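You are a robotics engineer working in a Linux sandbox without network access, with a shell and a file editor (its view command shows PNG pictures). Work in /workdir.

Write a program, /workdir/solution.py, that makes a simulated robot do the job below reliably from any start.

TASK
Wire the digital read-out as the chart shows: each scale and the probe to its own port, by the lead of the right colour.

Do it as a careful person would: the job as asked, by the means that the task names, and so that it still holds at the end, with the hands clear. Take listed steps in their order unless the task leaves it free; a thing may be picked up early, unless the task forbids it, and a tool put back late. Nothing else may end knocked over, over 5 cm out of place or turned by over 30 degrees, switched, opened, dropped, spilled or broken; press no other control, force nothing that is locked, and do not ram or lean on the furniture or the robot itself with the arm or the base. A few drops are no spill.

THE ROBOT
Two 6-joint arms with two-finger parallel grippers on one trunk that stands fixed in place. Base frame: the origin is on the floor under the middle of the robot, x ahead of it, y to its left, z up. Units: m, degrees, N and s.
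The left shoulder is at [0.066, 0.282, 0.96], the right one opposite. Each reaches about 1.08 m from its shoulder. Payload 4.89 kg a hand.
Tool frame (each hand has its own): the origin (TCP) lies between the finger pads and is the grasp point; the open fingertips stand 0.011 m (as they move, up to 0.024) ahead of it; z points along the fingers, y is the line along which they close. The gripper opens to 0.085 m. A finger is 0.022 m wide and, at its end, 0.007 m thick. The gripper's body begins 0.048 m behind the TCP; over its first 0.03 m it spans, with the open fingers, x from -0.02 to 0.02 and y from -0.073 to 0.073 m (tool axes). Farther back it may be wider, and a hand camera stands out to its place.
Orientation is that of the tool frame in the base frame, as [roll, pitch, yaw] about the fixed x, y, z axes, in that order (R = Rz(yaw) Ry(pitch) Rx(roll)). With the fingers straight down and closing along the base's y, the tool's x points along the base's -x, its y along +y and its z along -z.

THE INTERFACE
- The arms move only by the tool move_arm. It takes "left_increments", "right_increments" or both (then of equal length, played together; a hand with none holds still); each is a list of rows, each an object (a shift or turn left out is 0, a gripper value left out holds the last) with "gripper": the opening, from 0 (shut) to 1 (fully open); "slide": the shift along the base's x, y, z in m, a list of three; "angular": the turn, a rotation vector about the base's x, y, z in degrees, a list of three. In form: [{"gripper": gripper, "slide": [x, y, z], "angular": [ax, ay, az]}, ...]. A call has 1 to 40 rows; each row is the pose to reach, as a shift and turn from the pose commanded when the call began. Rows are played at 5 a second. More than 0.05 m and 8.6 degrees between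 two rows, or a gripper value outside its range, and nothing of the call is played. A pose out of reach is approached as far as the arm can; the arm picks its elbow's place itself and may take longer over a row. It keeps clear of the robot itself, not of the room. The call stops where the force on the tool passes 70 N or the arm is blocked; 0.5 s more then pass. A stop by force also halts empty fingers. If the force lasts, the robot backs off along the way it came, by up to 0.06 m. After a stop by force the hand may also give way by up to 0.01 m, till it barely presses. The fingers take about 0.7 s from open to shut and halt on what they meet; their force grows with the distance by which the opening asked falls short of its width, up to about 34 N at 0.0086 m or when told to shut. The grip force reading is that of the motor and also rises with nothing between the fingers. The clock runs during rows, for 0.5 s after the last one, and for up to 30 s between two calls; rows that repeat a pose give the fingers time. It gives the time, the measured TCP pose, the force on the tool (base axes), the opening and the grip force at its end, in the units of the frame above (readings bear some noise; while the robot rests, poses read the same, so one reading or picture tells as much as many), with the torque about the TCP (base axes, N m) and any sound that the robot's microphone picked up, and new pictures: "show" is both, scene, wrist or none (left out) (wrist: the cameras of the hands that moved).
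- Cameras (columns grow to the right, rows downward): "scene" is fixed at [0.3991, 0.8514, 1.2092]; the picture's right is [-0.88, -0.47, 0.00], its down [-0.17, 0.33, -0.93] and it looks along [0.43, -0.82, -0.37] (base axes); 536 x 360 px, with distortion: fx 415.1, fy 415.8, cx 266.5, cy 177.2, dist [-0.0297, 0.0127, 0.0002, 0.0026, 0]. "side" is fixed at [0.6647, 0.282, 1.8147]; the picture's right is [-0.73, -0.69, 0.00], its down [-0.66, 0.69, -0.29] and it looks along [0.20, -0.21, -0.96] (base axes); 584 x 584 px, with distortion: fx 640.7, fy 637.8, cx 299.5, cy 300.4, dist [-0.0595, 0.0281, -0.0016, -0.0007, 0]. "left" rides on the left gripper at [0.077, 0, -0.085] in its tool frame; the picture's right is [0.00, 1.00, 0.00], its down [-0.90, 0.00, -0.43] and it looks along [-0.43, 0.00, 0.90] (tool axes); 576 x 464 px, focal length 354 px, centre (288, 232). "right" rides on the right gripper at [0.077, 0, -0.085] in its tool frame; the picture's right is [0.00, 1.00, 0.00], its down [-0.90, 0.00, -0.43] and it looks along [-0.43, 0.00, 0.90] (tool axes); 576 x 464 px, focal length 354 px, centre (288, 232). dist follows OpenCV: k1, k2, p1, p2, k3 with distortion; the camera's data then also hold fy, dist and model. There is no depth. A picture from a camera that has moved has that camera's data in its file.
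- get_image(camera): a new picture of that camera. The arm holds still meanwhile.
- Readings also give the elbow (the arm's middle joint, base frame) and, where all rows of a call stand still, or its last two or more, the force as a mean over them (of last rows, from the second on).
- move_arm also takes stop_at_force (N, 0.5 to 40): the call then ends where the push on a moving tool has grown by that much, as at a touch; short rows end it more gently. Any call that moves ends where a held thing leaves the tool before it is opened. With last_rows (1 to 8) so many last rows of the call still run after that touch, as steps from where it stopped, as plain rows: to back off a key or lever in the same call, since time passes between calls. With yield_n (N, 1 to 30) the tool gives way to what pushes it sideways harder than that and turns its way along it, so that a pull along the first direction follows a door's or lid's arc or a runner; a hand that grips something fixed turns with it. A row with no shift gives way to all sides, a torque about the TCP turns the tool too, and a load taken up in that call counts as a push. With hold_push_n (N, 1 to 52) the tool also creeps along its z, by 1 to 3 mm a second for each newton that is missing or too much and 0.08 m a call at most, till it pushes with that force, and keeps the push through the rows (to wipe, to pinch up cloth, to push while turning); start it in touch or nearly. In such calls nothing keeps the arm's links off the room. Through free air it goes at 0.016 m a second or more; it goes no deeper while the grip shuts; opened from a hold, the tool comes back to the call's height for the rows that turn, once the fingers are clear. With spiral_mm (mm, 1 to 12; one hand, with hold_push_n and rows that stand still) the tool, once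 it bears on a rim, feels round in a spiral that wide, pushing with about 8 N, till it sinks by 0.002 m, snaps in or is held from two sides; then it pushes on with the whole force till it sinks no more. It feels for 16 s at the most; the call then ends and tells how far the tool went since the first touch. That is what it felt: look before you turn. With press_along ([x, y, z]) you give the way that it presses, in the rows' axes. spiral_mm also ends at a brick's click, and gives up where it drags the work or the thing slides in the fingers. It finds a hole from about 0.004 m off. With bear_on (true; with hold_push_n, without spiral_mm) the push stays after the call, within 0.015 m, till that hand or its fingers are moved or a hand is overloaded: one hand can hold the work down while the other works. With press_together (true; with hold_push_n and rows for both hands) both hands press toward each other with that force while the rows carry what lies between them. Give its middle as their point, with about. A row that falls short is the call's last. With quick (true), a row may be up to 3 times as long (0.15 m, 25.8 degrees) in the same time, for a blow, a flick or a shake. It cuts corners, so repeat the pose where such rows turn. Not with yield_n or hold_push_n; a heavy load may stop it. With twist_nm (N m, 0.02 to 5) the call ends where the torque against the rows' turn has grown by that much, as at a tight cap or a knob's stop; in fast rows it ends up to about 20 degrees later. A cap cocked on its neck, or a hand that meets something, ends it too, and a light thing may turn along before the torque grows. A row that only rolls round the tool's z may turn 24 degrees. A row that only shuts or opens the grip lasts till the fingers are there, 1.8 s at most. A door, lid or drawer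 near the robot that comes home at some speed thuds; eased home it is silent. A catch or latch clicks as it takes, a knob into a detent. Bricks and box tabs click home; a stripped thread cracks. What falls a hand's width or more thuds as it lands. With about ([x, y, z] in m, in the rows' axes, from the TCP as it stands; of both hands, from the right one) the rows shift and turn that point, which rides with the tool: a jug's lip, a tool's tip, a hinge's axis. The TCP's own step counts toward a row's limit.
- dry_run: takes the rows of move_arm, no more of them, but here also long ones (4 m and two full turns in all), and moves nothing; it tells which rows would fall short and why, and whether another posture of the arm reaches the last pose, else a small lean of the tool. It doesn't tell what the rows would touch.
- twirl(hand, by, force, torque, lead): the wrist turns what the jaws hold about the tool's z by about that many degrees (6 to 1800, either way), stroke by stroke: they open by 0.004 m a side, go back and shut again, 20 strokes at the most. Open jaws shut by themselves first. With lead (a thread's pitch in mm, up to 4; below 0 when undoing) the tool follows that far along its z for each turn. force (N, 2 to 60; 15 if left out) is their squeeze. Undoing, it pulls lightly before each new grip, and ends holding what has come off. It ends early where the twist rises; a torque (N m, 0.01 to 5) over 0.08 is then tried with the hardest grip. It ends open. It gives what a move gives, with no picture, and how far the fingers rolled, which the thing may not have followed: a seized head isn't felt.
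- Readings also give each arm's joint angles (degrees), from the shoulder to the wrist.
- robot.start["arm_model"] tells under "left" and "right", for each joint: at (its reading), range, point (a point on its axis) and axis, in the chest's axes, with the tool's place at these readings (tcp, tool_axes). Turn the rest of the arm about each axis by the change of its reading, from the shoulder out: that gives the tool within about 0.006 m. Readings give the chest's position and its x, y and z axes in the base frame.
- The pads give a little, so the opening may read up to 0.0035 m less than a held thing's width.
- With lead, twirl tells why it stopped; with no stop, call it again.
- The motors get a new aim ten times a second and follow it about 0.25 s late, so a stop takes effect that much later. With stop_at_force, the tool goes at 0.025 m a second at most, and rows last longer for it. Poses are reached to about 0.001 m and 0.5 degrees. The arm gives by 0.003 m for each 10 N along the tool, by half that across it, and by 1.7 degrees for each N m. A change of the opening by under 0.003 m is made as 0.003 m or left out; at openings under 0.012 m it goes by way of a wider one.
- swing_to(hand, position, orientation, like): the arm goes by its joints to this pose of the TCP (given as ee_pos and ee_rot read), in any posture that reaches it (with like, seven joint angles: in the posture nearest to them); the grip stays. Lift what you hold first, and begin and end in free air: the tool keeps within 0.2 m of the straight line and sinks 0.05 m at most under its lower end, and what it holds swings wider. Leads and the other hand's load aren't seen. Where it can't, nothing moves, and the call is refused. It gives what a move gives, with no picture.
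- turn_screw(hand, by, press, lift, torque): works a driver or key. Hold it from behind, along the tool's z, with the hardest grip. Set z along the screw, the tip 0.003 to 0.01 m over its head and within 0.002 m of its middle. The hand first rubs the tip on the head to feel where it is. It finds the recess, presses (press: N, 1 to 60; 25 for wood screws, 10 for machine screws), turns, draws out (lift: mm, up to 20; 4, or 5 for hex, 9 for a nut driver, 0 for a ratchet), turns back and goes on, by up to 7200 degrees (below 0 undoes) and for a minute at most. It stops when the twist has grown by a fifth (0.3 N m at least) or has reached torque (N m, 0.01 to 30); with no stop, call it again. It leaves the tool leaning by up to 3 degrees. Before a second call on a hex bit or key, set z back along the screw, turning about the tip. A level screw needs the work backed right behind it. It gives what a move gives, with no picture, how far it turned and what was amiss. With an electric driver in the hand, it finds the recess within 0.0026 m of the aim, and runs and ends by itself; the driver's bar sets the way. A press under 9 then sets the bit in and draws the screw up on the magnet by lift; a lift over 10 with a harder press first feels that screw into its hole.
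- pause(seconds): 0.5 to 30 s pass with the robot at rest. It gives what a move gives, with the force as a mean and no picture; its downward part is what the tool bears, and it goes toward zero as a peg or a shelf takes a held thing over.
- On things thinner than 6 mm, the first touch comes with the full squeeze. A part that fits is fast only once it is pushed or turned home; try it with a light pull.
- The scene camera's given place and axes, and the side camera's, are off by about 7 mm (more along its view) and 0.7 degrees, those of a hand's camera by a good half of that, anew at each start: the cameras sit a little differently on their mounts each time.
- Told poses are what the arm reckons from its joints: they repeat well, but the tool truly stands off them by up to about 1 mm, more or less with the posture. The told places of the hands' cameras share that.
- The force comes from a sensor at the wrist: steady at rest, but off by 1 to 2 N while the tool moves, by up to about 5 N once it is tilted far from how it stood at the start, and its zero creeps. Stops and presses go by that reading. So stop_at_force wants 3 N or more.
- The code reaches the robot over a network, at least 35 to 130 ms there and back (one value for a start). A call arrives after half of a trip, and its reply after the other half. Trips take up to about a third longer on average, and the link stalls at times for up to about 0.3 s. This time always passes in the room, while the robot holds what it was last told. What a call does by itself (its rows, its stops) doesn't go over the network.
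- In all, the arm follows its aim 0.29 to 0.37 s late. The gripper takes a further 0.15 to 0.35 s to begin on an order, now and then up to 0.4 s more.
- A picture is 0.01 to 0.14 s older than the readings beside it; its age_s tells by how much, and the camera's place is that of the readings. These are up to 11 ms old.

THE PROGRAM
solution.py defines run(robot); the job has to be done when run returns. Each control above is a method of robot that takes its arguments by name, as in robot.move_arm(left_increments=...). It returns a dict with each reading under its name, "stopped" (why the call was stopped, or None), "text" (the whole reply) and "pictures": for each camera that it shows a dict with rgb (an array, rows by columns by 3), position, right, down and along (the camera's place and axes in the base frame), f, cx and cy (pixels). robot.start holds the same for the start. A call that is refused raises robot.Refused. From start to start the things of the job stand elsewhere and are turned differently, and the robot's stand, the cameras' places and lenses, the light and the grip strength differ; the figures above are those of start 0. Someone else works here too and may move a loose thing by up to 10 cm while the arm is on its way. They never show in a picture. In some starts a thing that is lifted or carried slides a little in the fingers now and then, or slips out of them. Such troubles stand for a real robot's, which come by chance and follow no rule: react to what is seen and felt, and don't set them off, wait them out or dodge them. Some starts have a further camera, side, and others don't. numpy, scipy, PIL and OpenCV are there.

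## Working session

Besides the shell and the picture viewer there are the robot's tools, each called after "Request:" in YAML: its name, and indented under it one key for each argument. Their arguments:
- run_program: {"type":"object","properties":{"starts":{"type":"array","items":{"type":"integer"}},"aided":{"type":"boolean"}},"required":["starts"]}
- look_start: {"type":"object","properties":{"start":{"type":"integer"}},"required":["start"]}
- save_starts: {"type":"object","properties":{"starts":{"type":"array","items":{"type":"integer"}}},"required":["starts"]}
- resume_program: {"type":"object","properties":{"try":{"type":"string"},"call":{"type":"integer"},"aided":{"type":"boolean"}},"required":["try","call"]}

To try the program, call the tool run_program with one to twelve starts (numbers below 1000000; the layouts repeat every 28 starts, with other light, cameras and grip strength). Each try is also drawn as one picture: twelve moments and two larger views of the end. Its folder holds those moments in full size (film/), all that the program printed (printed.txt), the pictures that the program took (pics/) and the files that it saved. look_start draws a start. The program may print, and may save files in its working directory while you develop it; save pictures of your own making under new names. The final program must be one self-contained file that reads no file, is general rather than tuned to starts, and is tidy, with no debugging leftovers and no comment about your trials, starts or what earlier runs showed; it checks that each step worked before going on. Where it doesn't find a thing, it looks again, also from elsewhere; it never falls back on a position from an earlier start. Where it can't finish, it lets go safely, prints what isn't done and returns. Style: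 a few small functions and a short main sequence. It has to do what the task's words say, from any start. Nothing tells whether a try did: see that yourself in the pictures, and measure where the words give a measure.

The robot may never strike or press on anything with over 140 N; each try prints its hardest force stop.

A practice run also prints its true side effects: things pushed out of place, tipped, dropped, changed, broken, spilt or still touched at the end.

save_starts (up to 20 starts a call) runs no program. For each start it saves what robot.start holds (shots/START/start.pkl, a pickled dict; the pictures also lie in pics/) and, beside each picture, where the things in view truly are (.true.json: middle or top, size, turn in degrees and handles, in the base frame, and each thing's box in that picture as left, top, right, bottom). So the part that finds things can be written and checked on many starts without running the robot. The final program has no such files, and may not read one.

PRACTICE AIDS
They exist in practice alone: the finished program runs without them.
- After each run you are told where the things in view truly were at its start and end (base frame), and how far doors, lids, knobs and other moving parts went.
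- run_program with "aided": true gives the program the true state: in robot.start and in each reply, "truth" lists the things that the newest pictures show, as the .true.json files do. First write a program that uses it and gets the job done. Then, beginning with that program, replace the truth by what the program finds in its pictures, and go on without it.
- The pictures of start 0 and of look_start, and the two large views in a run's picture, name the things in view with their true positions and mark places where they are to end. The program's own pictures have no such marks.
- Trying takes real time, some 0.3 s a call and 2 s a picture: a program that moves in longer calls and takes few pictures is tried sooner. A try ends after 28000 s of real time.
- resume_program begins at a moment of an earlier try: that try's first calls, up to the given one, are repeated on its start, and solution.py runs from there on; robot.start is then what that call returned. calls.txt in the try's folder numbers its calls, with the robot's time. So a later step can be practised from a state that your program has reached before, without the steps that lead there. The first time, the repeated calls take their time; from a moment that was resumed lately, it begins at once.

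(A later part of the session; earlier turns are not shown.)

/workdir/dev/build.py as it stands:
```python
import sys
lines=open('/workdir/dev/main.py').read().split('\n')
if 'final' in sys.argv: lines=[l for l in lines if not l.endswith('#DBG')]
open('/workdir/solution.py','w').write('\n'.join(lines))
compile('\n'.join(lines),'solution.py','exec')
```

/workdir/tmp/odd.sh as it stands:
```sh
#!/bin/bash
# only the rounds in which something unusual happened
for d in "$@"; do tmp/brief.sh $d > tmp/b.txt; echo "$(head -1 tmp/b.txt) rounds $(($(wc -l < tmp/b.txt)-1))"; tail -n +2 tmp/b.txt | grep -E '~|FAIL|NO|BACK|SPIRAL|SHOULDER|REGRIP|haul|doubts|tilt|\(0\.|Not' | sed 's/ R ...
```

View /workdir/tmp/a.png

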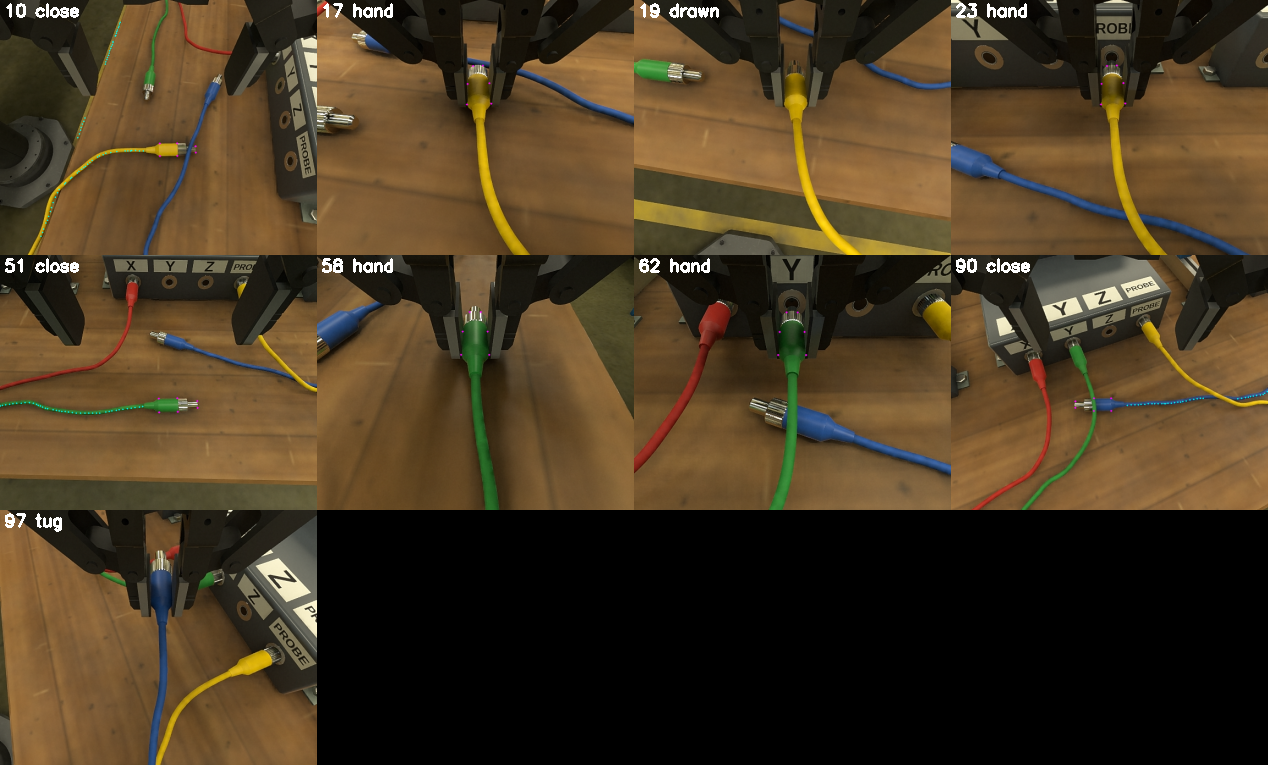

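```bash
cd /workdir && python dev/build.py && grep -v '#DBG' dev/main.py | awk 'length>120'
```

```text
(no output)
```

Request:
run_program:
  starts: [56,57,58,59,60,61,62,63,65,66,77,105]

```text
start 56: the program ran to its end; ended at 1207 s after 621 calls; force stops 0; side effects: none; picture: runs/031_start56/film.png
truly, at the start (base frame, m): red lead middle [0.807, 0.221, 0.744]; red plug middle [0.864, 0.468, 0.748], turned -5.0 degrees; red plug middle [0.655, 0.027, 0.748], turned 127.0 degrees; green lead middle [0.702, -0.028, 0.743]; green plug middle [0.68, 0.23, 0.748], turned 8.0 degrees; green plug middle [0.724, -0.286, 0.748], turned -176.0 degrees; blue lead middle [0.863, 0.135, 0.744]; blue plug middle [0.812, 0.383, 0.748], turned 21.0 degrees; blue plug middle [0.863, -0.123, 0.748], turned -178.0 degrees; yellow lead middle [0.799, 0.049, 0.743]; yellow plug middle [0.757, 0.305, 0.748], turned -171.0 degrees; yellow plug middle [0.842, -0.207, 0.748], turned 10.0 degrees
truly, at the end (base frame, m): red lead middle [0.751, 0.282, 0.755]; red plug middle [0.88, 0.158, 0.774], turned 89.0 degrees; red plug middle [0.88, 0.405, 0.774], turned 90.0 degrees; green lead middle [0.744, 0.202, 0.756]; green plug middle [0.88, 0.295, 0.774], turned -89.0 degrees; green plug middle [0.88, 0.106, 0.774], turned 93.0 degrees; blue lead middle [0.744, -0.044, 0.761]; blue plug middle [0.88, 0.054, 0.774], turned 93.0 degrees; blue plug middle [0.88, -0.135, 0.774], turned 90.0 degrees; yellow lead middle [0.751, -0.118, 0.757]; yellow plug middle [0.88, 0.002, 0.774], turned -88.0 degrees; yellow plug middle [0.88, -0.245, 0.774], turned 92.0 degrees
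RESULT t 1200.9

start 57: the program ran to its end; ended at 1057 s after 563 calls; force stops 0; side effects: none; picture: runs/031_start57/film.png
truly, at the start (base frame, m): red lead middle [0.775, 0.029, 0.743]; red plug middle [0.804, 0.287, 0.748], turned 173.0 degrees; red plug middle [0.746, -0.228, 0.748], turned -6.0 degrees; green lead middle [0.678, -0.074, 0.748]; green plug middle [0.687, 0.184, 0.748], turned -178.0 degrees; green plug middle [0.661, -0.333, 0.748], turned -3.0 degrees; blue lead middle [0.796, -0.103, 0.743]; blue plug middle [0.779, 0.156, 0.748], turned -166.0 degrees; blue plug middle [0.813, -0.361, 0.748], turned 4.0 degrees; yellow lead middle [0.666, -0.061, 0.743]; yellow plug middle [0.616, 0.185, 0.748], turned -4.0 degrees; yellow plug middle [0.747, -0.303, 0.748], turned 12.0 degrees
truly, at the end (base frame, m): red lead middle [0.7, 0.181, 0.755]; red plug middle [0.83, 0.305, 0.774], turned -90.0 degrees; red plug middle [0.83, 0.058, 0.774], turned 101.0 degrees; green lead middle [0.694, 0.102, 0.756]; green plug middle [0.83, 0.195, 0.774], turned -88.0 degrees; green plug middle [0.83, 0.006, 0.774], turned 93.0 degrees; blue lead middle [0.694, -0.136, 0.755]; blue plug middle [0.83, -0.046, 0.774], turned -81.0 degrees; blue plug middle [0.83, -0.235, 0.774], turned -91.0 degrees; yellow lead middle [0.701, -0.22, 0.756]; yellow plug middle [0.83, -0.098, 0.774], turned 89.0 degrees; yellow plug middle [0.83, -0.345, 0.774], turned 89.0 degrees
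RESULT t 1051.0

start 58: the program ran to its end; ended at 1045 s after 547 calls; force stops 0; side effects: none; picture: runs/031_start58/film.png
truly, at the start (base frame, m): red lead middle [0.753, 0.034, 0.744]; red plug middle [0.773, 0.292, 0.748], turned 177.0 degrees; red plug middle [0.73, -0.224, 0.748], turned -3.0 degrees; green lead middle [0.637, 0.041, 0.743]; green plug middle [0.635, 0.3, 0.748], turned 1.0 degrees; green plug middle [0.639, -0.218, 0.748], turned 180.0 degrees; blue lead middle [0.797, -0.038, 0.743]; blue plug middle [0.787, 0.22, 0.748], turned 2.0 degrees; blue plug middle [0.818, -0.296, 0.748], turned 3.0 degrees; yellow lead middle [0.757, -0.133, 0.743]; yellow plug middle [0.727, 0.124, 0.748], turned 179.0 degrees; yellow plug middle [0.795, -0.388, 0.748], turned 7.0 degrees
truly, at the end (base frame, m): red lead middle [0.7, 0.181, 0.755]; red plug middle [0.83, 0.305, 0.774], turned -90.0 degrees; red plug middle [0.83, 0.058, 0.774], turned 92.0 degrees; green lead middle [0.694, 0.102, 0.756]; green plug middle [0.83, 0.195, 0.774], turned -89.0 degrees; green plug middle [0.83, 0.006, 0.774], turned 93.0 degrees; blue lead middle [0.693, -0.136, 0.755]; blue plug middle [0.83, -0.046, 0.774], turned -89.0 degrees; blue plug middle [0.83, -0.235, 0.774], turned -90.0 degrees; yellow lead middle [0.7, -0.222, 0.757]; yellow plug middle [0.83, -0.098, 0.774], turned -88.0 degrees; yellow plug middle [0.83, -0.345, 0.774], turned -90.0 degrees
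RESULT t 1038.5

start 59: the program ran to its end; ended at 1000 s after 537 calls; force stops 0; side effects: none; picture: runs/031_start59/film.png
truly, at the start (base frame, m): red lead middle [0.784, 0.132, 0.743]; red plug middle [0.792, 0.391, 0.748], turned 178.0 degrees; red plug middle [0.776, -0.127, 0.748], turned -2.0 degrees; green lead middle [0.662, -0.006, 0.743]; green plug middle [0.669, 0.253, 0.748], turned -1.0 degrees; green plug middle [0.655, -0.264, 0.748], turned 177.0 degrees; blue lead middle [0.816, -0.129, 0.743]; blue plug middle [0.817, 0.13, 0.748], turned 180.0 degrees; blue plug middle [0.814, -0.388, 0.748], turned 0.0 degrees; yellow lead middle [0.722, -0.09, 0.743]; yellow plug middle [0.692, 0.168, 0.748], turned -173.0 degrees; yellow plug middle [0.752, -0.347, 0.748], turned 7.0 degrees
truly, at the end (base frame, m): red lead middle [0.7, 0.181, 0.755]; red plug middle [0.83, 0.305, 0.774], turned -90.0 degrees; red plug middle [0.83, 0.058, 0.774], turned 101.0 degrees; green lead middle [0.694, 0.102, 0.756]; green plug middle [0.83, 0.195, 0.774], turned -89.0 degrees; green plug middle [0.83, 0.006, 0.774], turned 93.0 degrees; blue lead middle [0.694, -0.135, 0.755]; blue plug middle [0.83, -0.046, 0.774], turned 89.0 degrees; blue plug middle [0.83, -0.235, 0.774], turned -90.0 degrees; yellow lead middle [0.7, -0.221, 0.756]; yellow plug middle [0.83, -0.098, 0.774], turned -87.0 degrees; yellow plug middle [0.83, -0.345, 0.774], turned -90.0 degrees
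RESULT t 993.3

start 60: the program ran to its end; ended at 936 s after 487 calls; force stops 0; side effects: none; picture: runs/031_start60/film.png
truly, at the start (base frame, m): red lead middle [0.79, -0.075, 0.743]; red plug middle [0.764, 0.182, 0.748], turned -174.0 degrees; red plug middle [0.817, -0.333, 0.748], turned 6.0 degrees; green lead middle [0.699, -0.032, 0.743]; green plug middle [0.685, 0.227, 0.748], turned 3.0 degrees; green plug middle [0.713, -0.291, 0.748], turned -178.0 degrees; blue lead middle [0.843, -0.141, 0.743]; blue plug middle [0.831, 0.118, 0.748], turned -177.0 degrees; blue plug middle [0.855, -0.4, 0.748], turned 3.0 degrees; yellow lead middle [0.776, -0.167, 0.743]; yellow plug middle [0.758, 0.092, 0.748], turned -176.0 degrees; yellow plug middle [0.793, -0.425, 0.748], turned 4.0 degrees
truly, at the end (base frame, m): red lead middle [0.75, 0.081, 0.755]; red plug middle [0.88, 0.205, 0.774], turned -91.0 degrees; red plug middle [0.88, -0.042, 0.774], turned 94.0 degrees; green lead middle [0.744, 0.002, 0.756]; green plug middle [0.88, 0.095, 0.774], turned -89.0 degrees; green plug middle [0.88, -0.094, 0.774], turned 106.0 degrees; blue lead middle [0.744, -0.235, 0.755]; blue plug middle [0.88, -0.146, 0.774], turned 89.0 degrees; blue plug middle [0.88, -0.335, 0.774], turned -90.0 degrees; yellow lead middle [0.75, -0.32, 0.756]; yellow plug middle [0.88, -0.198, 0.774], turned -85.0 degrees; yellow plug middle [0.88, -0.445, 0.774], turned 90.0 degrees
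RESULT t 929.1

start 61: the program ran to its end; ended at 1148 s after 585 calls; force stops 0; side effects: none; picture: runs/031_start61/film.png
truly, at the start (base frame, m): red lead middle [0.749, 0.056, 0.744]; red plug middle [0.749, 0.314, 0.748], turned -172.0 degrees; red plug middle [0.721, -0.201, 0.748], turned -5.0 degrees; green lead middle [0.631, -0.056, 0.743]; green plug middle [0.643, 0.202, 0.748], turned -2.0 degrees; green plug middle [0.619, -0.315, 0.748], turned 176.0 degrees; blue lead middle [0.783, -0.036, 0.743]; blue plug middle [0.798, 0.222, 0.748], turned 177.0 degrees; blue plug middle [0.769, -0.295, 0.748], turned -2.0 degrees; yellow lead middle [0.765, -0.178, 0.744]; yellow plug middle [0.713, 0.074, 0.748], turned -176.0 degrees; yellow plug middle [0.824, -0.429, 0.748], turned 6.0 degrees
truly, at the end (base frame, m): red lead middle [0.7, 0.181, 0.755]; red plug middle [0.83, 0.305, 0.774], turned -90.0 degrees; red plug middle [0.83, 0.058, 0.774], turned 94.0 degrees; green lead middle [0.694, 0.102, 0.756]; green plug middle [0.83, 0.195, 0.774], turned -89.0 degrees; green plug middle [0.83, 0.006, 0.774], turned 98.0 degrees; blue lead middle [0.694, -0.136, 0.756]; blue plug middle [0.83, -0.046, 0.774], turned -87.0 degrees; blue plug middle [0.83, -0.235, 0.774], turned -91.0 degrees; yellow lead middle [0.7, -0.22, 0.755]; yellow plug middle [0.83, -0.098, 0.774], turned -77.0 degrees; yellow plug middle [0.83, -0.345, 0.774], turned -89.0 degrees
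RESULT t 1141.0

start 62: the program ran to its end; ended at 1017 s after 528 calls; force stops 0; side effects: none; picture: runs/031_start62/film.png
truly, at the start (base frame, m): red lead middle [0.765, 0.024, 0.745]; red plug middle [0.732, 0.276, 0.748], turned -4.0 degrees; red plug middle [0.816, -0.227, 0.748], turned -175.0 degrees; green lead middle [0.622, -0.035, 0.743]; green plug middle [0.632, 0.224, 0.748], turned -2.0 degrees; green plug middle [0.612, -0.294, 0.748], turned 177.0 degrees; blue lead middle [0.783, -0.052, 0.747]; blue plug middle [0.801, 0.203, 0.748], turned 170.0 degrees; blue plug middle [0.861, -0.285, 0.75], turned 5.0 degrees; yellow lead middle [0.7, -0.177, 0.744]; yellow plug middle [0.744, 0.072, 0.753], turned -177.0 degrees; yellow plug middle [0.744, -0.427, 0.748], turned 18.0 degrees
truly, at the end (base frame, m): red lead middle [0.7, 0.181, 0.755]; red plug middle [0.83, 0.305, 0.774], turned -90.0 degrees; red plug middle [0.83, 0.058, 0.774], turned 94.0 degrees; green lead middle [0.694, 0.102, 0.756]; green plug middle [0.83, 0.195, 0.774], turned -89.0 degrees; green plug middle [0.83, 0.006, 0.774], turned 97.0 degrees; blue lead middle [0.698, -0.154, 0.763]; blue plug middle [0.83, -0.046, 0.774], turned -90.0 degrees; blue plug middle [0.83, -0.235, 0.774], turned -90.0 degrees; yellow lead middle [0.7, -0.215, 0.756]; yellow plug middle [0.83, -0.098, 0.774], turned -40.0 degrees; yellow plug middle [0.83, -0.345, 0.774], turned -90.0 degrees
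RESULT t 1010.0

start 63: the program ran to its end; ended at 1157 s after 598 calls; force stops 0; side effects: none; picture: runs/031_start63/film.png
truly, at the start (base frame, m): red lead middle [0.761, 0.097, 0.743]; red plug middle [0.755, 0.356, 0.748], turned -179.0 degrees; red plug middle [0.766, -0.162, 0.748], turned 1.0 degrees; green lead middle [0.676, -0.006, 0.745]; green plug middle [0.705, 0.247, 0.748], turned -171.0 degrees; green plug middle [0.632, -0.26, 0.748], turned -4.0 degrees; blue lead middle [0.799, -0.044, 0.743]; blue plug middle [0.8, 0.215, 0.748], turned 180.0 degrees; blue plug middle [0.798, -0.303, 0.748], turned 0.0 degrees; yellow lead middle [0.681, -0.008, 0.743]; yellow plug middle [0.646, 0.248, 0.748], turned -173.0 degrees; yellow plug middle [0.717, -0.264, 0.748], turned 8.0 degrees
truly, at the end (base frame, m): red lead middle [0.7, 0.181, 0.755]; red plug middle [0.83, 0.305, 0.774], turned -90.0 degrees; red plug middle [0.83, 0.058, 0.774], turned 93.0 degrees; green lead middle [0.697, 0.126, 0.757]; green plug middle [0.83, 0.195, 0.774], turned 90.0 degrees; green plug middle [0.83, 0.006, 0.774], turned 92.0 degrees; blue lead middle [0.693, -0.138, 0.755]; blue plug middle [0.83, -0.046, 0.774], turned -87.0 degrees; blue plug middle [0.83, -0.235, 0.774], turned -91.0 degrees; yellow lead middle [0.7, -0.219, 0.757]; yellow plug middle [0.83, -0.098, 0.774], turned -88.0 degrees; yellow plug middle [0.83, -0.345, 0.774], turned -90.0 degrees
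RESULT t 1150.2

start 65: the program ran to its end; ended at 965 s after 515 calls; force stops 0; side effects: none; picture: runs/031_start65/film.png
truly, at the start (base frame, m): red lead middle [0.816, 0.033, 0.743]; red plug middle [0.818, 0.292, 0.748], turned 180.0 degrees; red plug middle [0.814, -0.226, 0.748], turned 0.0 degrees; green lead middle [0.63, 0.007, 0.743]; green plug middle [0.614, 0.266, 0.748], turned 4.0 degrees; green plug middle [0.647, -0.251, 0.748], turned -177.0 degrees; blue lead middle [0.793, -0.042, 0.743]; blue plug middle [0.784, 0.217, 0.748], turned -178.0 degrees; blue plug middle [0.801, -0.301, 0.748], turned 2.0 degrees; yellow lead middle [0.697, -0.146, 0.743]; yellow plug middle [0.692, 0.113, 0.748], turned -179.0 degrees; yellow plug middle [0.703, -0.404, 0.748], turned 1.0 degrees
truly, at the end (base frame, m): red lead middle [0.7, 0.18, 0.755]; red plug middle [0.83, 0.305, 0.774], turned -84.0 degrees; red plug middle [0.83, 0.058, 0.774], turned 92.0 degrees; green lead middle [0.694, 0.102, 0.756]; green plug middle [0.83, 0.195, 0.774], turned -89.0 degrees; green plug middle [0.83, 0.006, 0.774], turned 93.0 degrees; blue lead middle [0.693, -0.137, 0.755]; blue plug middle [0.83, -0.046, 0.774], turned -84.0 degrees; blue plug middle [0.83, -0.235, 0.774], turned -90.0 degrees; yellow lead middle [0.7, -0.22, 0.756]; yellow plug middle [0.83, -0.098, 0.774], turned -86.0 degrees; yellow plug middle [0.83, -0.345, 0.774], turned 90.0 degrees
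RESULT t 958.5

start 66: the program ran to its end; ended at 989 s after 525 calls; force stops 0; side effects: none; picture: runs/031_start66/film.png
truly, at the start (base frame, m): red lead middle [0.766, 0.125, 0.744]; red plug middle [0.785, 0.383, 0.748], turned -7.0 degrees; red plug middle [0.734, -0.131, 0.748], turned 167.0 degrees; green lead middle [0.673, 0.109, 0.743]; green plug middle [0.682, 0.368, 0.748], turned -2.0 degrees; green plug middle [0.664, -0.15, 0.748], turned 177.0 degrees; blue lead middle [0.76, -0.064, 0.745]; blue plug middle [0.819, 0.182, 0.748], turned -26.0 degrees; blue plug middle [0.757, -0.321, 0.748], turned 179.0 degrees; yellow lead middle [0.708, -0.028, 0.743]; yellow plug middle [0.721, 0.231, 0.748], turned 177.0 degrees; yellow plug middle [0.695, -0.286, 0.748], turned -3.0 degrees
truly, at the end (base frame, m): red lead middle [0.7, 0.231, 0.755]; red plug middle [0.83, 0.355, 0.774], turned -90.0 degrees; red plug middle [0.83, 0.108, 0.774], turned 92.0 degrees; green lead middle [0.694, 0.152, 0.756]; green plug middle [0.83, 0.245, 0.774], turned -89.0 degrees; green plug middle [0.83, 0.056, 0.774], turned 93.0 degrees; blue lead middle [0.694, -0.086, 0.755]; blue plug middle [0.83, 0.004, 0.774], turned 89.0 degrees; blue plug middle [0.83, -0.185, 0.774], turned 91.0 degrees; yellow lead middle [0.7, -0.17, 0.757]; yellow plug middle [0.83, -0.048, 0.774], turned -88.0 degrees; yellow plug middle [0.83, -0.295, 0.774], turned -91.0 degrees
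RESULT t 982.2

start 77: the program ran to its end; ended at 2145 s after 1165 calls; force stops 0; side effects: dro blue lead a on the floor; dro blue lead b on the floor; picture: runs/031_start77/film.png
truly, at the start (base frame, m): red lead middle [0.749, 0.08, 0.744]; red plug middle [0.712, 0.336, 0.748], turned -174.0 degrees; red plug middle [0.827, -0.166, 0.748], turned 21.0 degrees; green lead middle [0.666, 0.006, 0.743]; green plug middle [0.669, 0.265, 0.748], turned 0.0 degrees; green plug middle [0.662, -0.253, 0.748], turned 178.0 degrees; blue lead middle [0.811, 0.004, 0.743]; blue plug middle [0.816, 0.261, 0.748], turned 179.0 degrees; blue plug middle [0.811, -0.254, 0.748], turned -2.0 degrees; yellow lead middle [0.757, -0.129, 0.744]; yellow plug middle [0.82, 0.123, 0.748], turned -149.0 degrees; yellow plug middle [0.7, -0.382, 0.748], turned -12.0 degrees
truly, at the end (base frame, m): red lead middle [0.7, 0.181, 0.755]; red plug middle [0.83, 0.305, 0.774], turned -90.0 degrees; red plug middle [0.83, 0.058, 0.774], turned 98.0 degrees; green lead middle [0.694, 0.102, 0.756]; green plug middle [0.83, 0.195, 0.774], turned -89.0 degrees; green plug middle [0.83, 0.006, 0.774], turned 96.0 degrees; blue lead middle [0.552, 0.036, 0.005]; blue plug middle [0.67, -0.154, 0.008], turned 180.0 degrees; blue plug middle [0.349, 0.03, 0.008], turned -36.0 degrees; yellow lead middle [0.7, -0.222, 0.755]; yellow plug middle [0.83, -0.098, 0.774], turned 90.0 degrees; yellow plug middle [0.83, -0.345, 0.774], turned 93.0 degrees
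Not finished, too many tries. No plug is home in: Z port, Z scale.

start 105: the program ran to its end; ended at 1041 s after 546 calls; force stops 0; side effects: none; picture: runs/031_start105/film.png
truly, at the start (base frame, m): red lead middle [0.749, 0.08, 0.744]; red plug middle [0.712, 0.336, 0.748], turned -174.0 degrees; red plug middle [0.827, -0.166, 0.748], turned 21.0 degrees; green lead middle [0.666, 0.006, 0.743]; green plug middle [0.669, 0.265, 0.748], turned 0.0 degrees; green plug middle [0.662, -0.253, 0.748], turned 178.0 degrees; blue lead middle [0.811, 0.004, 0.743]; blue plug middle [0.816, 0.261, 0.748], turned 179.0 degrees; blue plug middle [0.811, -0.254, 0.748], turned -2.0 degrees; yellow lead middle [0.757, -0.129, 0.744]; yellow plug middle [0.82, 0.123, 0.748], turned -149.0 degrees; yellow plug middle [0.7, -0.382, 0.748], turned -12.0 degrees
truly, at the end (base frame, m): red lead middle [0.7, 0.181, 0.755]; red plug middle [0.83, 0.305, 0.774], turned -90.0 degrees; red plug middle [0.83, 0.058, 0.774], turned 99.0 degrees; green lead middle [0.694, 0.102, 0.756]; green plug middle [0.83, 0.195, 0.774], turned -89.0 degrees; green plug middle [0.83, 0.006, 0.774], turned 95.0 degrees; blue lead middle [0.694, -0.138, 0.755]; blue plug middle [0.83, -0.046, 0.774], turned -87.0 degrees; blue plug middle [0.83, -0.235, 0.774], turned -91.0 degrees; yellow lead middle [0.7, -0.22, 0.756]; yellow plug middle [0.83, -0.098, 0.774], turned -86.0 degrees; yellow plug middle [0.83, -0.345, 0.774], turned 90.0 degrees
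RESULT t 1034.2
```

```bash
cd /workdir && grep -v "step\|relaxed" runs/031_start77/trace.txt | cut -c1-170 | head -90
```

```text
left mount [-0.0019 -0.0022  0.0009 -0.0041  0.001  -0.0041] [4 8 5 3 3 3 0 0] yaw 0.06 842.4 304.9 774.3 | 842.7 194.8 774.0 | 842.4 57.9 774.1 | 842.8 5.9 773.8 | 843.0
right mount [ 0.0015 -0.0037 -0.0004  0.0016  0.0012  0.0114] [0 0 3 3 3 5 7 4] yaw 0.06 842.3 57.4 773.5 | 842.4 5.5 773.4 | 842.6 -46.4 773.3 | 842.3 -98.4 773.4 | 842.
survey #65 #66  r(-129,346,95) r(-20,-137,-66) g(-181,-224,-91) g(-174,275,89) b(-26,271,86) b(-33,-225,-91) y(-141,-352,-103) y(-23,131,75)
job right y(-141,-352,-103) -> out
   close #69
   tug at 0 mm, roll 0, by [   1. -181.] 0.0
   gripped 16.0 off [-0.2 -0.2  0.5] [-0.1, 0.1, 1.2] 35.6
survey #82 #83  r(-132,346,95) r(-24,-140,-67) g(-181,-224,-91) g(-174,276,89) b(-32,-229,-91) b(-26,271,85) y(-139,-535,-104) y(-18,-57,67)
job left r(-132,346,95) -> out
   close #86
   tug at 0 mm, roll 0, by [  4. 188.] 0.0
   gripped 16.0 off [0.2 0.6 0.8] [1.1, 0.7, 1.7] 35.3
survey #99 #100  r(-127,534,94) r(-60,45,-81) g(-181,-224,-91) g(-174,276,89) b(-32,-227,-89) b(-26,271,85) y(-128,-466,-100) y(-26,22,67)
job left g(-174,276,89) -> out
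   close #103
   tug at 0 mm, roll 0, by [-14. 246.] 0.0
   gripped 16.0 off [0.2 0.7 0.6] [1.6, 1.5, 3.9] 35.9
survey #116 #117  r(-128,534,94) r(-60,44,-82) g(-176,27,-89) g(-187,522,86) b(-26,271,86) b(-32,-227,-89) y(-128,-466,-100) y(-26,21,67)
job right b(-32,-227,-89) -> out
   close #120
   tug at 7 mm, roll 20, by [ -60. -306.] 0.0
   gripped 15.6 off [-0.1 -0.4  0.5] [-0.3, 0.8, 1.0] 35.5
survey #133 #134  r(-127,535,94) r(-59,44,-81) g(-187,522,87) g(-176,26,-88) b(-49,-43,82) b(-92,-536,-93) y(-129,-470,-99) y(-21,15,70)
job left green -> hold
   close #137
   gripped 16.0 off [-0.3 -0.2  0.8] [0.3, 1.1, 3.5] 36.0
job right y(-129,-470,-99) -> out
   close #143
   tug at 0 mm, roll 0, by [-23. -64.] 0.0
   gripped 15.6 off [0.1 0.4 0.5] [-0.5, 0.3, 0.2] 36.1
survey #158 #159  r(-127,534,94) r(-59,44,-81) g(-176,26,-88) g(-187,522,85) b(-49,-43,81) b(-92,-536,-93) y(-151,-536,-102) y(-30,-56,78)
job right y(-30,-56,78) -> in
   close #162
   tug at 0 mm, roll 0, by [-71. -82.] 0.0
   gripped 4.4 off [ 0.  -0.   0.4] [-0.4, 0.1, 1.5] 35.8
survey #175 #176  r(-128,535,94) r(-59,44,-81) g(-176,25,-88) g(-187,522,85) b(-114,-125,72) y(-90,-143,65) y(-143,-597,-88)
survey #179 #180  r(-59,44,-81) r(-128,535,94) g(-176,26,-89) g(-187,522,85) b(-114,-125,72) y(-89,-142,65) y(-143,-597,-88)
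survey #183 #184  r(-59,44,-81) r(-128,535,94) g(-176,26,-89) g(-187,522,85) b(-114,-125,72) y(-89,-142,65) y(-143,-597,-88)
job left r(-59,44,-81) -> in
   close #187
   tug at 3 mm, roll 10, by [-45. -26.] 0.0
   gripped 15.6 off [0.1 0.4 0.4] [0.1, 0.0, 1.4] 35.8
survey #200 #201  r(-103,16,-83) r(-125,512,92) g(-187,522,85) g(-176,26,-89) b(-114,-125,73) y(-90,-143,65) y(-144,-601,-88)
survey #204 #205  r(-103,16,-83) r(-125,512,92) g(-176,26,-88) g(-187,522,85) b(-114,-125,73) y(-89,-143,65) y(-144,-601,-88)
survey #208 #209  r(-103,16,-83) r(-125,512,92) g(-176,26,-88) g(-187,522,85) b(-114,-125,73) y(-89,-143,65) y(-144,-601,-88)
job left r(-103,16,-83) -> 2
   close #212
   refit 0.93 [-0.1  0.1  0.1] pitch 1.0 yaw -0.5 #214
   gripped 16.0 off [-0.6  0.  -0.2] [0.8, 0.9, 1.4] 36.1
   in hand 0.88 -1.3 #219
   in hand 0.83 -2.0 #223
   push 12 short 7.7 [-5.6  0.5 -0.1]
   push 30 short -4.6
   seat 2 score 0.92 [-0.6  0.2  0. ] #244
survey #247 #248 2 r(-126,484,80) g(-176,26,-89) g(-186,521,85) b(-114,-126,73) y(-90,-143,66) y(-144,-598,-87)
survey #251 #252 2 r(-126,484,80) g(-176,26,-88) g(-186,521,85) b(-114,-126,72) y(-89,-143,66) y(-144,-598,-87)
survey #255 #256 2 r(-126,484,80) g(-176,26,-88) g(-186,521,85) b(-114,-126,72) y(-89,-143,66) y(-144,-598,-87)
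job right y(-89,-143,66) -> 5
   close #259
   tug at 11 mm, roll 20, by [-15. 100.] 0.0
   gripped 15.6 off [0.5 0.  0.2] [0.1, -0.2, 0.7] 35.9
   ~ 265 right [ 0.744 -0.06   0.854  1.139  0.     0.349] [ 0.761 -0.144  0.849  1.144 -0.004  0.346] [-0.4, -5.3, -1.2] stopped in row 2 (right hand): the force on the 
   ~ 267 right [ 0.749 -0.058  0.769  1.139  0.     0.349] [ 0.76  -0.138  0.842  1.144 -0.007  0.344] [0.1, -0.2, -0.4] stopped in row 4 (right hand): the force on the t
survey #273 #274 2 r(-126,485,80) g(-176,26,-89) g(-187,522,86) b(-116,-125,77) y(-94,-123,65) y(-127,-605,-84)
survey #277 #278 2 r(-126,485,80) g(-176,26,-89) g(-187,522,86) b(-116,-125,77) y(-93,-122,65) y(-127,-605,-84)
survey #281 #282 2 r(-126,485,80) g(-176,26,-89) g(-187,522,86) b(-116,-125,77) y(-93,-122,65) y(-127,-605,-84)
job right y(-93,-122,65) -> 5
   close #285
   tug at 80 mm, roll 0, by [-23.  80.] 0.0
   gripped 4.0 off [ 0.4 -0.2  0.3] [0.3, -0.3, 0.9] 35.7
survey #298 #299 2 r(-126,485,81) g(-176,26,-88) g(-187,522,85) b(-132,-46,70) b(-106,-513,-67) y(-153,-512,-67) y(-112,-44,53)
job right y(-112,-44,53) -> 5
   close #302
   tug at 76 mm, roll 0, by [ 19. -46.] 0.0
   gripped 4.0 off [-0.2  0.1  0.3] [-0.1, 0.0, 0.9] 36.2
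survey #315 #316 2 r(-126,485,80) g(-176,26,-89) g(-187,522,85) b(-110,-91,67) b(-96,-550,-62) y(-153,-550,-66) y(-89,-91,49)
job left g(-176,26,-89) -> 3
   close #319
   refit 0.92 [-0.4  0.5  0.6] pitch 0.7 yaw -0.8 #321
   gripped 16.0 off [ 0.4  0.4 -0.2] [0.4, 0.0, 0.7] 35.9
   in hand 0.89 -1.1 #326
   in hand 0.84 -0.7 #330
   push 12 short 8.7 [-4.8  0.9  1.9]
   push 30 short -4.4
   seat 3 score 0.91 [-0.4 -0.   0. ] #351
survey #354 #355 23 r(-126,485,80) g(-190,426,89) b(-96,-550,-62) b(-110,-91,67) y(-153,-550,-66) y(-89,-91,49)
job right b(-110,-91,67) -> 4
   close #358
   tug at 0 mm, roll 0, by [ 23. -90.] 0.0
   ~ 361 right [ 0.667 -0.368  0.763 -1.432  0.     0.   ] [ 0.667 -0.369  0.764 -1.431  0.005  0.   ] [0.2, -0.1, 1.5] stopped in row 13 (right hand): the force on the t
```

```bash
cd /workdir && tmp/odd.sh $(cd runs; ls -d 031_* | grep -v 77) | cut -c1-220 | head -80
```

```text
== 031_start105 rounds 17
== 031_start56 rounds 21
l g(-190,29,-106)>3 #276 h-1.1 ~285 BACK
r y(-147,-102,50)>5 #540 TUG 9 roll -10 [55. 12.] 0.0 ~550 ~551
r y(-92,-87,38)>5 #560 tilt8 h-1.0 h-1.1 p7.3 p-3.5 s0.1 s-0.6 s-0.4 s0.3 s-0. s0. s0.1 s0.1 s-0.6
== 031_start57 rounds 19
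l g(-130,434,91)>out #193 TUG 0 roll 0 [-22. 99.] 0.0 ~196
l r(-99,13,-96)>2 #212 h-1.9 DRAWN BACK #221 h-2.5 p6.3 p-5.9 s-0.8
== 031_start58 rounds 18
== 031_start59 rounds 16
l r(-92,16,-86)>2 #171 h0.1 ~179 BACK
l g(-185,429,87)>1 #343 h-0.8 ~351 BACK
== 031_start60 rounds 13
== 031_start61 rounds 20
l green>hold #137 ~140
r y(-128,-30,90)>5 #242 h-0.6 ~250 BACK
r y(-148,-493,-89)>7 #490 h-0.7 ~498 BACK
r y(-147,-490,-85)>7 #507 h-0.7 ~515 BACK
== 031_start62 rounds 16
l r(-111,288,85)>out #86 TUG 0 roll 0 [ -6. 245.] 0.0 ~89
== 031_start63 rounds 19
r b(-55,-42,81)>in #162 TUG 3 roll 10 [-62. 10.] 0.0 ~168
l g(-199,39,-96)>3 #272 h-1.5 h-5.0(0.61#283) p11.1 ~292 SPIRAL short 6.0 [-6.039  -5.6646 -0.7807] [-5 p-4.5 ~301 ~302 s4.
l g(-36,-7,7)>3 #312 h-2.5(0.55#319)
l g(-35,-7,6)>3 #328 h-2.6(0.61#335) h-3.4 p8.3 p-4.9 s-0.7
r b(-111,-440,-80)>6 #443 h-1.4 h-1.2(0.68#454) p8.7 p-4.4 s0.1
r y(-172,-454,-79)>7 #520 h-1.3 ~528 BACK
== 031_start65 rounds 15
l g(-183,428,87)>1 #323 h-1.2 ~331 BACK
== 031_start66 rounds 16
l g(-173,429,85)>1 #332 h-0.7 ~340 BACK
```

```bash
cd /workdir && grep -v "step\|relaxed" runs/031_start77/trace.txt | cut -c1-170 | sed -n 86,190p
```

```text
survey #354 #355 23 r(-126,485,80) g(-190,426,89) b(-96,-550,-62) b(-110,-91,67) y(-153,-550,-66) y(-89,-91,49)
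job right b(-110,-91,67) -> 4
   close #358
   tug at 0 mm, roll 0, by [ 23. -90.] 0.0
   ~ 361 right [ 0.667 -0.368  0.763 -1.432  0.     0.   ] [ 0.667 -0.369  0.764 -1.431  0.005  0.   ] [0.2, -0.1, 1.5] stopped in row 13 (right hand): the force on the t
   gripped 4.4 off [ 0.1 -0.5  0.6] [0.3, 0.1, 1.1] 36.2
survey #371 #372 23 r(-126,485,80) g(-190,427,88) b(-157,-163,95) y(-153,-551,-66) y(-91,-94,52)
survey #375 #376 23 r(-126,485,80) g(-190,426,88) b(-157,-163,97) y(-153,-551,-66) y(-91,-94,52)
survey #379 #380 23 r(-126,485,80) g(-190,426,88) b(-158,-162,94) y(-153,-551,-66) y(-91,-94,52)
   seat 4 score 0.00 [0. 0. 0.] #383
job right b(-150,-631,-108) -> haul
   NOT THERE #386
   gripped 3.2 off [0.5 0.  0.3] [0.1, -0.2, 1.4] 35.5
survey #400 #401 23 r(-126,485,80) g(-190,427,88) y(-152,-551,-66) y(-87,-92,53)
survey #404 #405 23 r(-126,485,80) g(-190,426,89) y(-152,-551,-66) y(-86,-92,53)
survey #408 #409 23 r(-126,485,80) g(-190,426,89) y(-152,-551,-66) y(-86,-92,53)
   seat 4 score 0.00 [0. 0. 0.] #412
survey #415 #416 23 r(-126,485,80) g(-191,426,88) y(-153,-550,-66) y(-87,-93,53)
survey #419 #420 23 r(-126,485,80) g(-191,427,89) y(-153,-550,-66) y(-86,-92,53)
survey #423 #424 23 r(-126,485,80) g(-191,427,89) y(-153,-550,-66) y(-86,-92,53)
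job left g(-191,427,89) -> 1
   close #427
   refit 0.91 [-0.5 -0.2  0.5] pitch 0.1 yaw 0.3 #429
   gripped 16.0 off [-0.1  0.5  0.1] [0.1, -0.1, 0.5] 35.4
   in hand 0.90 -0.8 #434
   in hand 0.86 -1.2 #438
   push 12 short 8.8 [-3.5 -0.1  2.6]
   push 30 short -5.1
   seat 1 score 0.92 [-0.4  0.1  0. ] #459
survey #462 #463 123 r(-126,484,80) y(-153,-551,-67) y(-87,-93,53)
survey #466 #467 123 r(-126,484,80) y(-153,-551,-67) y(-87,-93,53)
survey #470 #471 123 r(-126,484,80) y(-153,-551,-67) y(-87,-93,53)
   seat 6 score 0.00 [0. 0. 0.] #474
survey #477 #478 123 r(-126,485,80) y(-153,-551,-67) y(-87,-92,53)
survey #481 #482 123 r(-126,485,80) y(-153,-551,-67) y(-87,-92,53)
survey #485 #486 123 r(-126,485,80) y(-153,-551,-67) y(-87,-92,53)
   seat 6 score 0.00 [0. 0. 0.] #489
survey #492 #493 123 r(-126,485,81) y(-153,-551,-66) y(-87,-93,53)
survey #496 #497 123 r(-126,485,81) y(-153,-551,-66) y(-87,-92,53)
survey #500 #501 123 r(-126,485,81) y(-152,-551,-66) y(-87,-92,53)
   seat 6 score 0.00 [0. 0. 0.] #504
survey #507 #508 123 r(-126,484,80) y(-153,-551,-66) y(-87,-93,53)
survey #511 #512 123 r(-126,484,80) y(-153,-551,-66) y(-87,-93,53)
survey #515 #516 123 r(-126,484,80) y(-153,-551,-66) y(-87,-93,53)
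job left r(-126,484,80) -> 0
   close #519
   refit 0.93 [ 0.2  0.2 -0.3] pitch 1.4 yaw 0.4 #521
   gripped 16.0 off [ 0.3 -0.5 -0.2] [0.7, 0.0, 0.7] 35.8
   in hand 0.94 -1.0 #526
   in hand 0.90 -1.4 #530
   push 12 short 8.6 [-5.   0.3  0.6]
   push 30 short -5.9
   seat 0 score 0.93 [-0.4 -0.   0. ] #551
survey #554 #555 0123 y(-153,-552,-67) y(-87,-93,53)
survey #558 #559 0123 y(-153,-552,-67) y(-87,-93,53)
survey #562 #563 0123 y(-153,-552,-67) y(-87,-93,53)
job right y(-153,-552,-67) -> 7
   close #566
   refit 0.93 [-0.4  0.4  0.3] pitch 0.8 yaw -0.4 #568
   gripped 16.0 off [0.3 0.2 0.6] [-0.2, -0.3, 1.5] 35.6
   in hand 0.89 -0.9 #573
   in hand 0.89 -1.1 #577
   push 12 short 7.7 [-3.9  0.4  2. ]
   push 30 short -5.1
   seat 7 score 0.93 [-0.2 -0.2  0. ] #597
survey #600 #601 01237 y(-84,-86,16)
survey #604 #605 01237 y(-84,-86,16)
survey #608 #609 01237 y(-84,-86,16)
job right y(-84,-86,16) -> 5
   close #612
   refit 0.92 [-0.2  0.1 -0.4] pitch 1.8 yaw -0.6 #614
   tug at 11 mm, roll -20, by [-9. 32.] 0.0
   gripped 15.6 off [ 0.6 -0.1  0.4] [-0.2, -0.2, 1.4] 35.9
survey #627 #628 01237 y(-93,-55,17)
survey #631 #632 01237 y(-92,-55,16)
survey #635 #636 01237 y(-92,-55,16)
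job right y(-92,-55,16) -> 5
   close #639
   refit 0.92 [-0.7 -0.5  0.4] pitch 0.8 yaw -0.5 #641
   gripped 15.6 off [-0.5 -0.2  0.2] [-0.4, 0.4, 1.5] 36.0
   in hand 0.86 -0.9 #646
   in hand 0.90 -1.7 #650
   push 12 short 7.7 [-3.2  0.9  1.8]
   push 30 short -5.3
   seat 5 score 0.93 [-0.6 -0.2  0. ] #671
survey #674 #675 012357 
survey #678 #679 012357 
survey #682 #683 012357 
   seat 4 score 0.00 [0. 0. 0.] #686
survey #689 #690 012357 
survey #693 #694 012357 
survey #697 #698 012357 
   seat 4 score 0.00 [0. 0. 0.] #701
survey #704 #705 012357 
survey #708 #709 012357 
survey #712 #713 012357 
   seat 4 score 0.00 [0. 0. 0.] #716
survey #719 #720 012357 
survey #723 #724 012357 
survey #727 #728 012357 
   seat 6 score 0.00 [0. 0. 0.] #731
survey #734 #735 012357 
survey #738 #739 012357 
survey #742 #743 012357 
   seat 6 score 0.00 [0. 0. 0.] #746
```

```bash
cd /workdir && python tmp/show.py 031_start77 4 0.8 159 162 176 274 299 316 355 358 365 372 386 393 394 395 401 && cat tmp/show.py | head -30; sed -n 356,400p runs/031_start77/calls.txt | tr '\n' ';'
```

```text
13
"""show.py rundir cols scale sel...   sel: labels or call numbers"""
import sys; sys.path.insert(0,'/workdir/dev')
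from main import *; from builtins import print
import glob
def load(run):
    d=glob.glob('/workdir/runs/'+run)[0]
    log,socks=pickle.load(open(d+'/log.pkl','rb'))
    return log,socks
def view_of(e):
    return View(dict(e['picture'],rgb=cv2.imdecode(e['picture']['rgb'],1)),e['mount'])
def draw(e,crop=None):
    v=view_of(e); im=np.ascontiguousarray(np.uint8(v.rgb)[...,::-1])
    for c,pos,axis in e['plugs']:
        a=unit(np.cross(v.eye-pos,axis))
        for t,r in ((-0.011,0.008),(0.011,0.008),(PLUG_TIP,0.004)):
            for sgn in (1,-1):
                p=v.pixel(pos+t*axis+sgn*r*a)
                if abs(p).max()<2000: cv2.circle(im,tuple(np.int32(p*16)),20,(255,0,255),-1,cv2.LINE_AA,4)
    for p,_ in e['cord']: cv2.circle(im,tuple(np.int32(v.pixel(p))),1,(255,255,0),-1)
    im=np.ascontiguousarray(im[::-1,::-1])
    if crop: im=np.ascontiguousarray(im[crop[0]:crop[1],crop[2]:crop[3]])
    return im
def tile(ims,cols,out='/workdir/tmp/a.png'):
    while len(ims)%cols: ims.append(ims[0]*0)
    cv2.imwrite(out,np.vstack([np.hstack(ims[k:k+cols]) for k in range(0,len(ims),cols)]))
if __name__=='__main__':
    log,_=load(sys.argv[1]); cols=int(sys.argv[2]); sc=float(sys.argv[3]); sel=sys.argv[4:]
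    crop=None; lo,hi=0,10**6
    for s in sel:
        if s.startswith('crop='): crop=list(map(int,s[5:].split(',')))
356 721.3 s move_arm;357 723.8 s move_arm;358 723.9 s get_image;359 726.9 s move_arm;360 728.4 s move_arm;361 731.6 s move_arm;362 733.5 s move_arm;363 737.6 s move_arm;364 742.0 s move_arm;365 742.1 s get_image;366 746.3 s move_arm;367 748.2 s move_arm;368 750.7 s move_arm;369 752.9 s move_arm;370 756.0 s move_arm;371 756.1 s get_image;372 756.4 s get_image;373 759.0 s move_arm;374 761.6 s move_arm;375 761.7 s get_image;376 762.0 s get_image;377 765.6 s move_arm;378 768.8 s move_arm;379 768.9 s get_image;380 769.2 s get_image;381 772.8 s move_arm;382 776.6 s move_arm;383 776.6 s get_image;384 777.9 s move_arm;385 782.2 s move_arm;386 782.2 s get_image;387 785.9 s move_arm;388 787.6 s move_arm;389 790.7 s move_arm;390 792.6 s move_arm;391 796.8 s move_arm;392 817.4 s move_arm;393 822.1 s move_arm;394 822.2 s get_image;395 831.8 s move_arm;396 833.7 s move_arm;397 836.2 s move_arm;398 839.9 s move_arm;399 842.2 s move_arm;400 842.3 s get_image;
```

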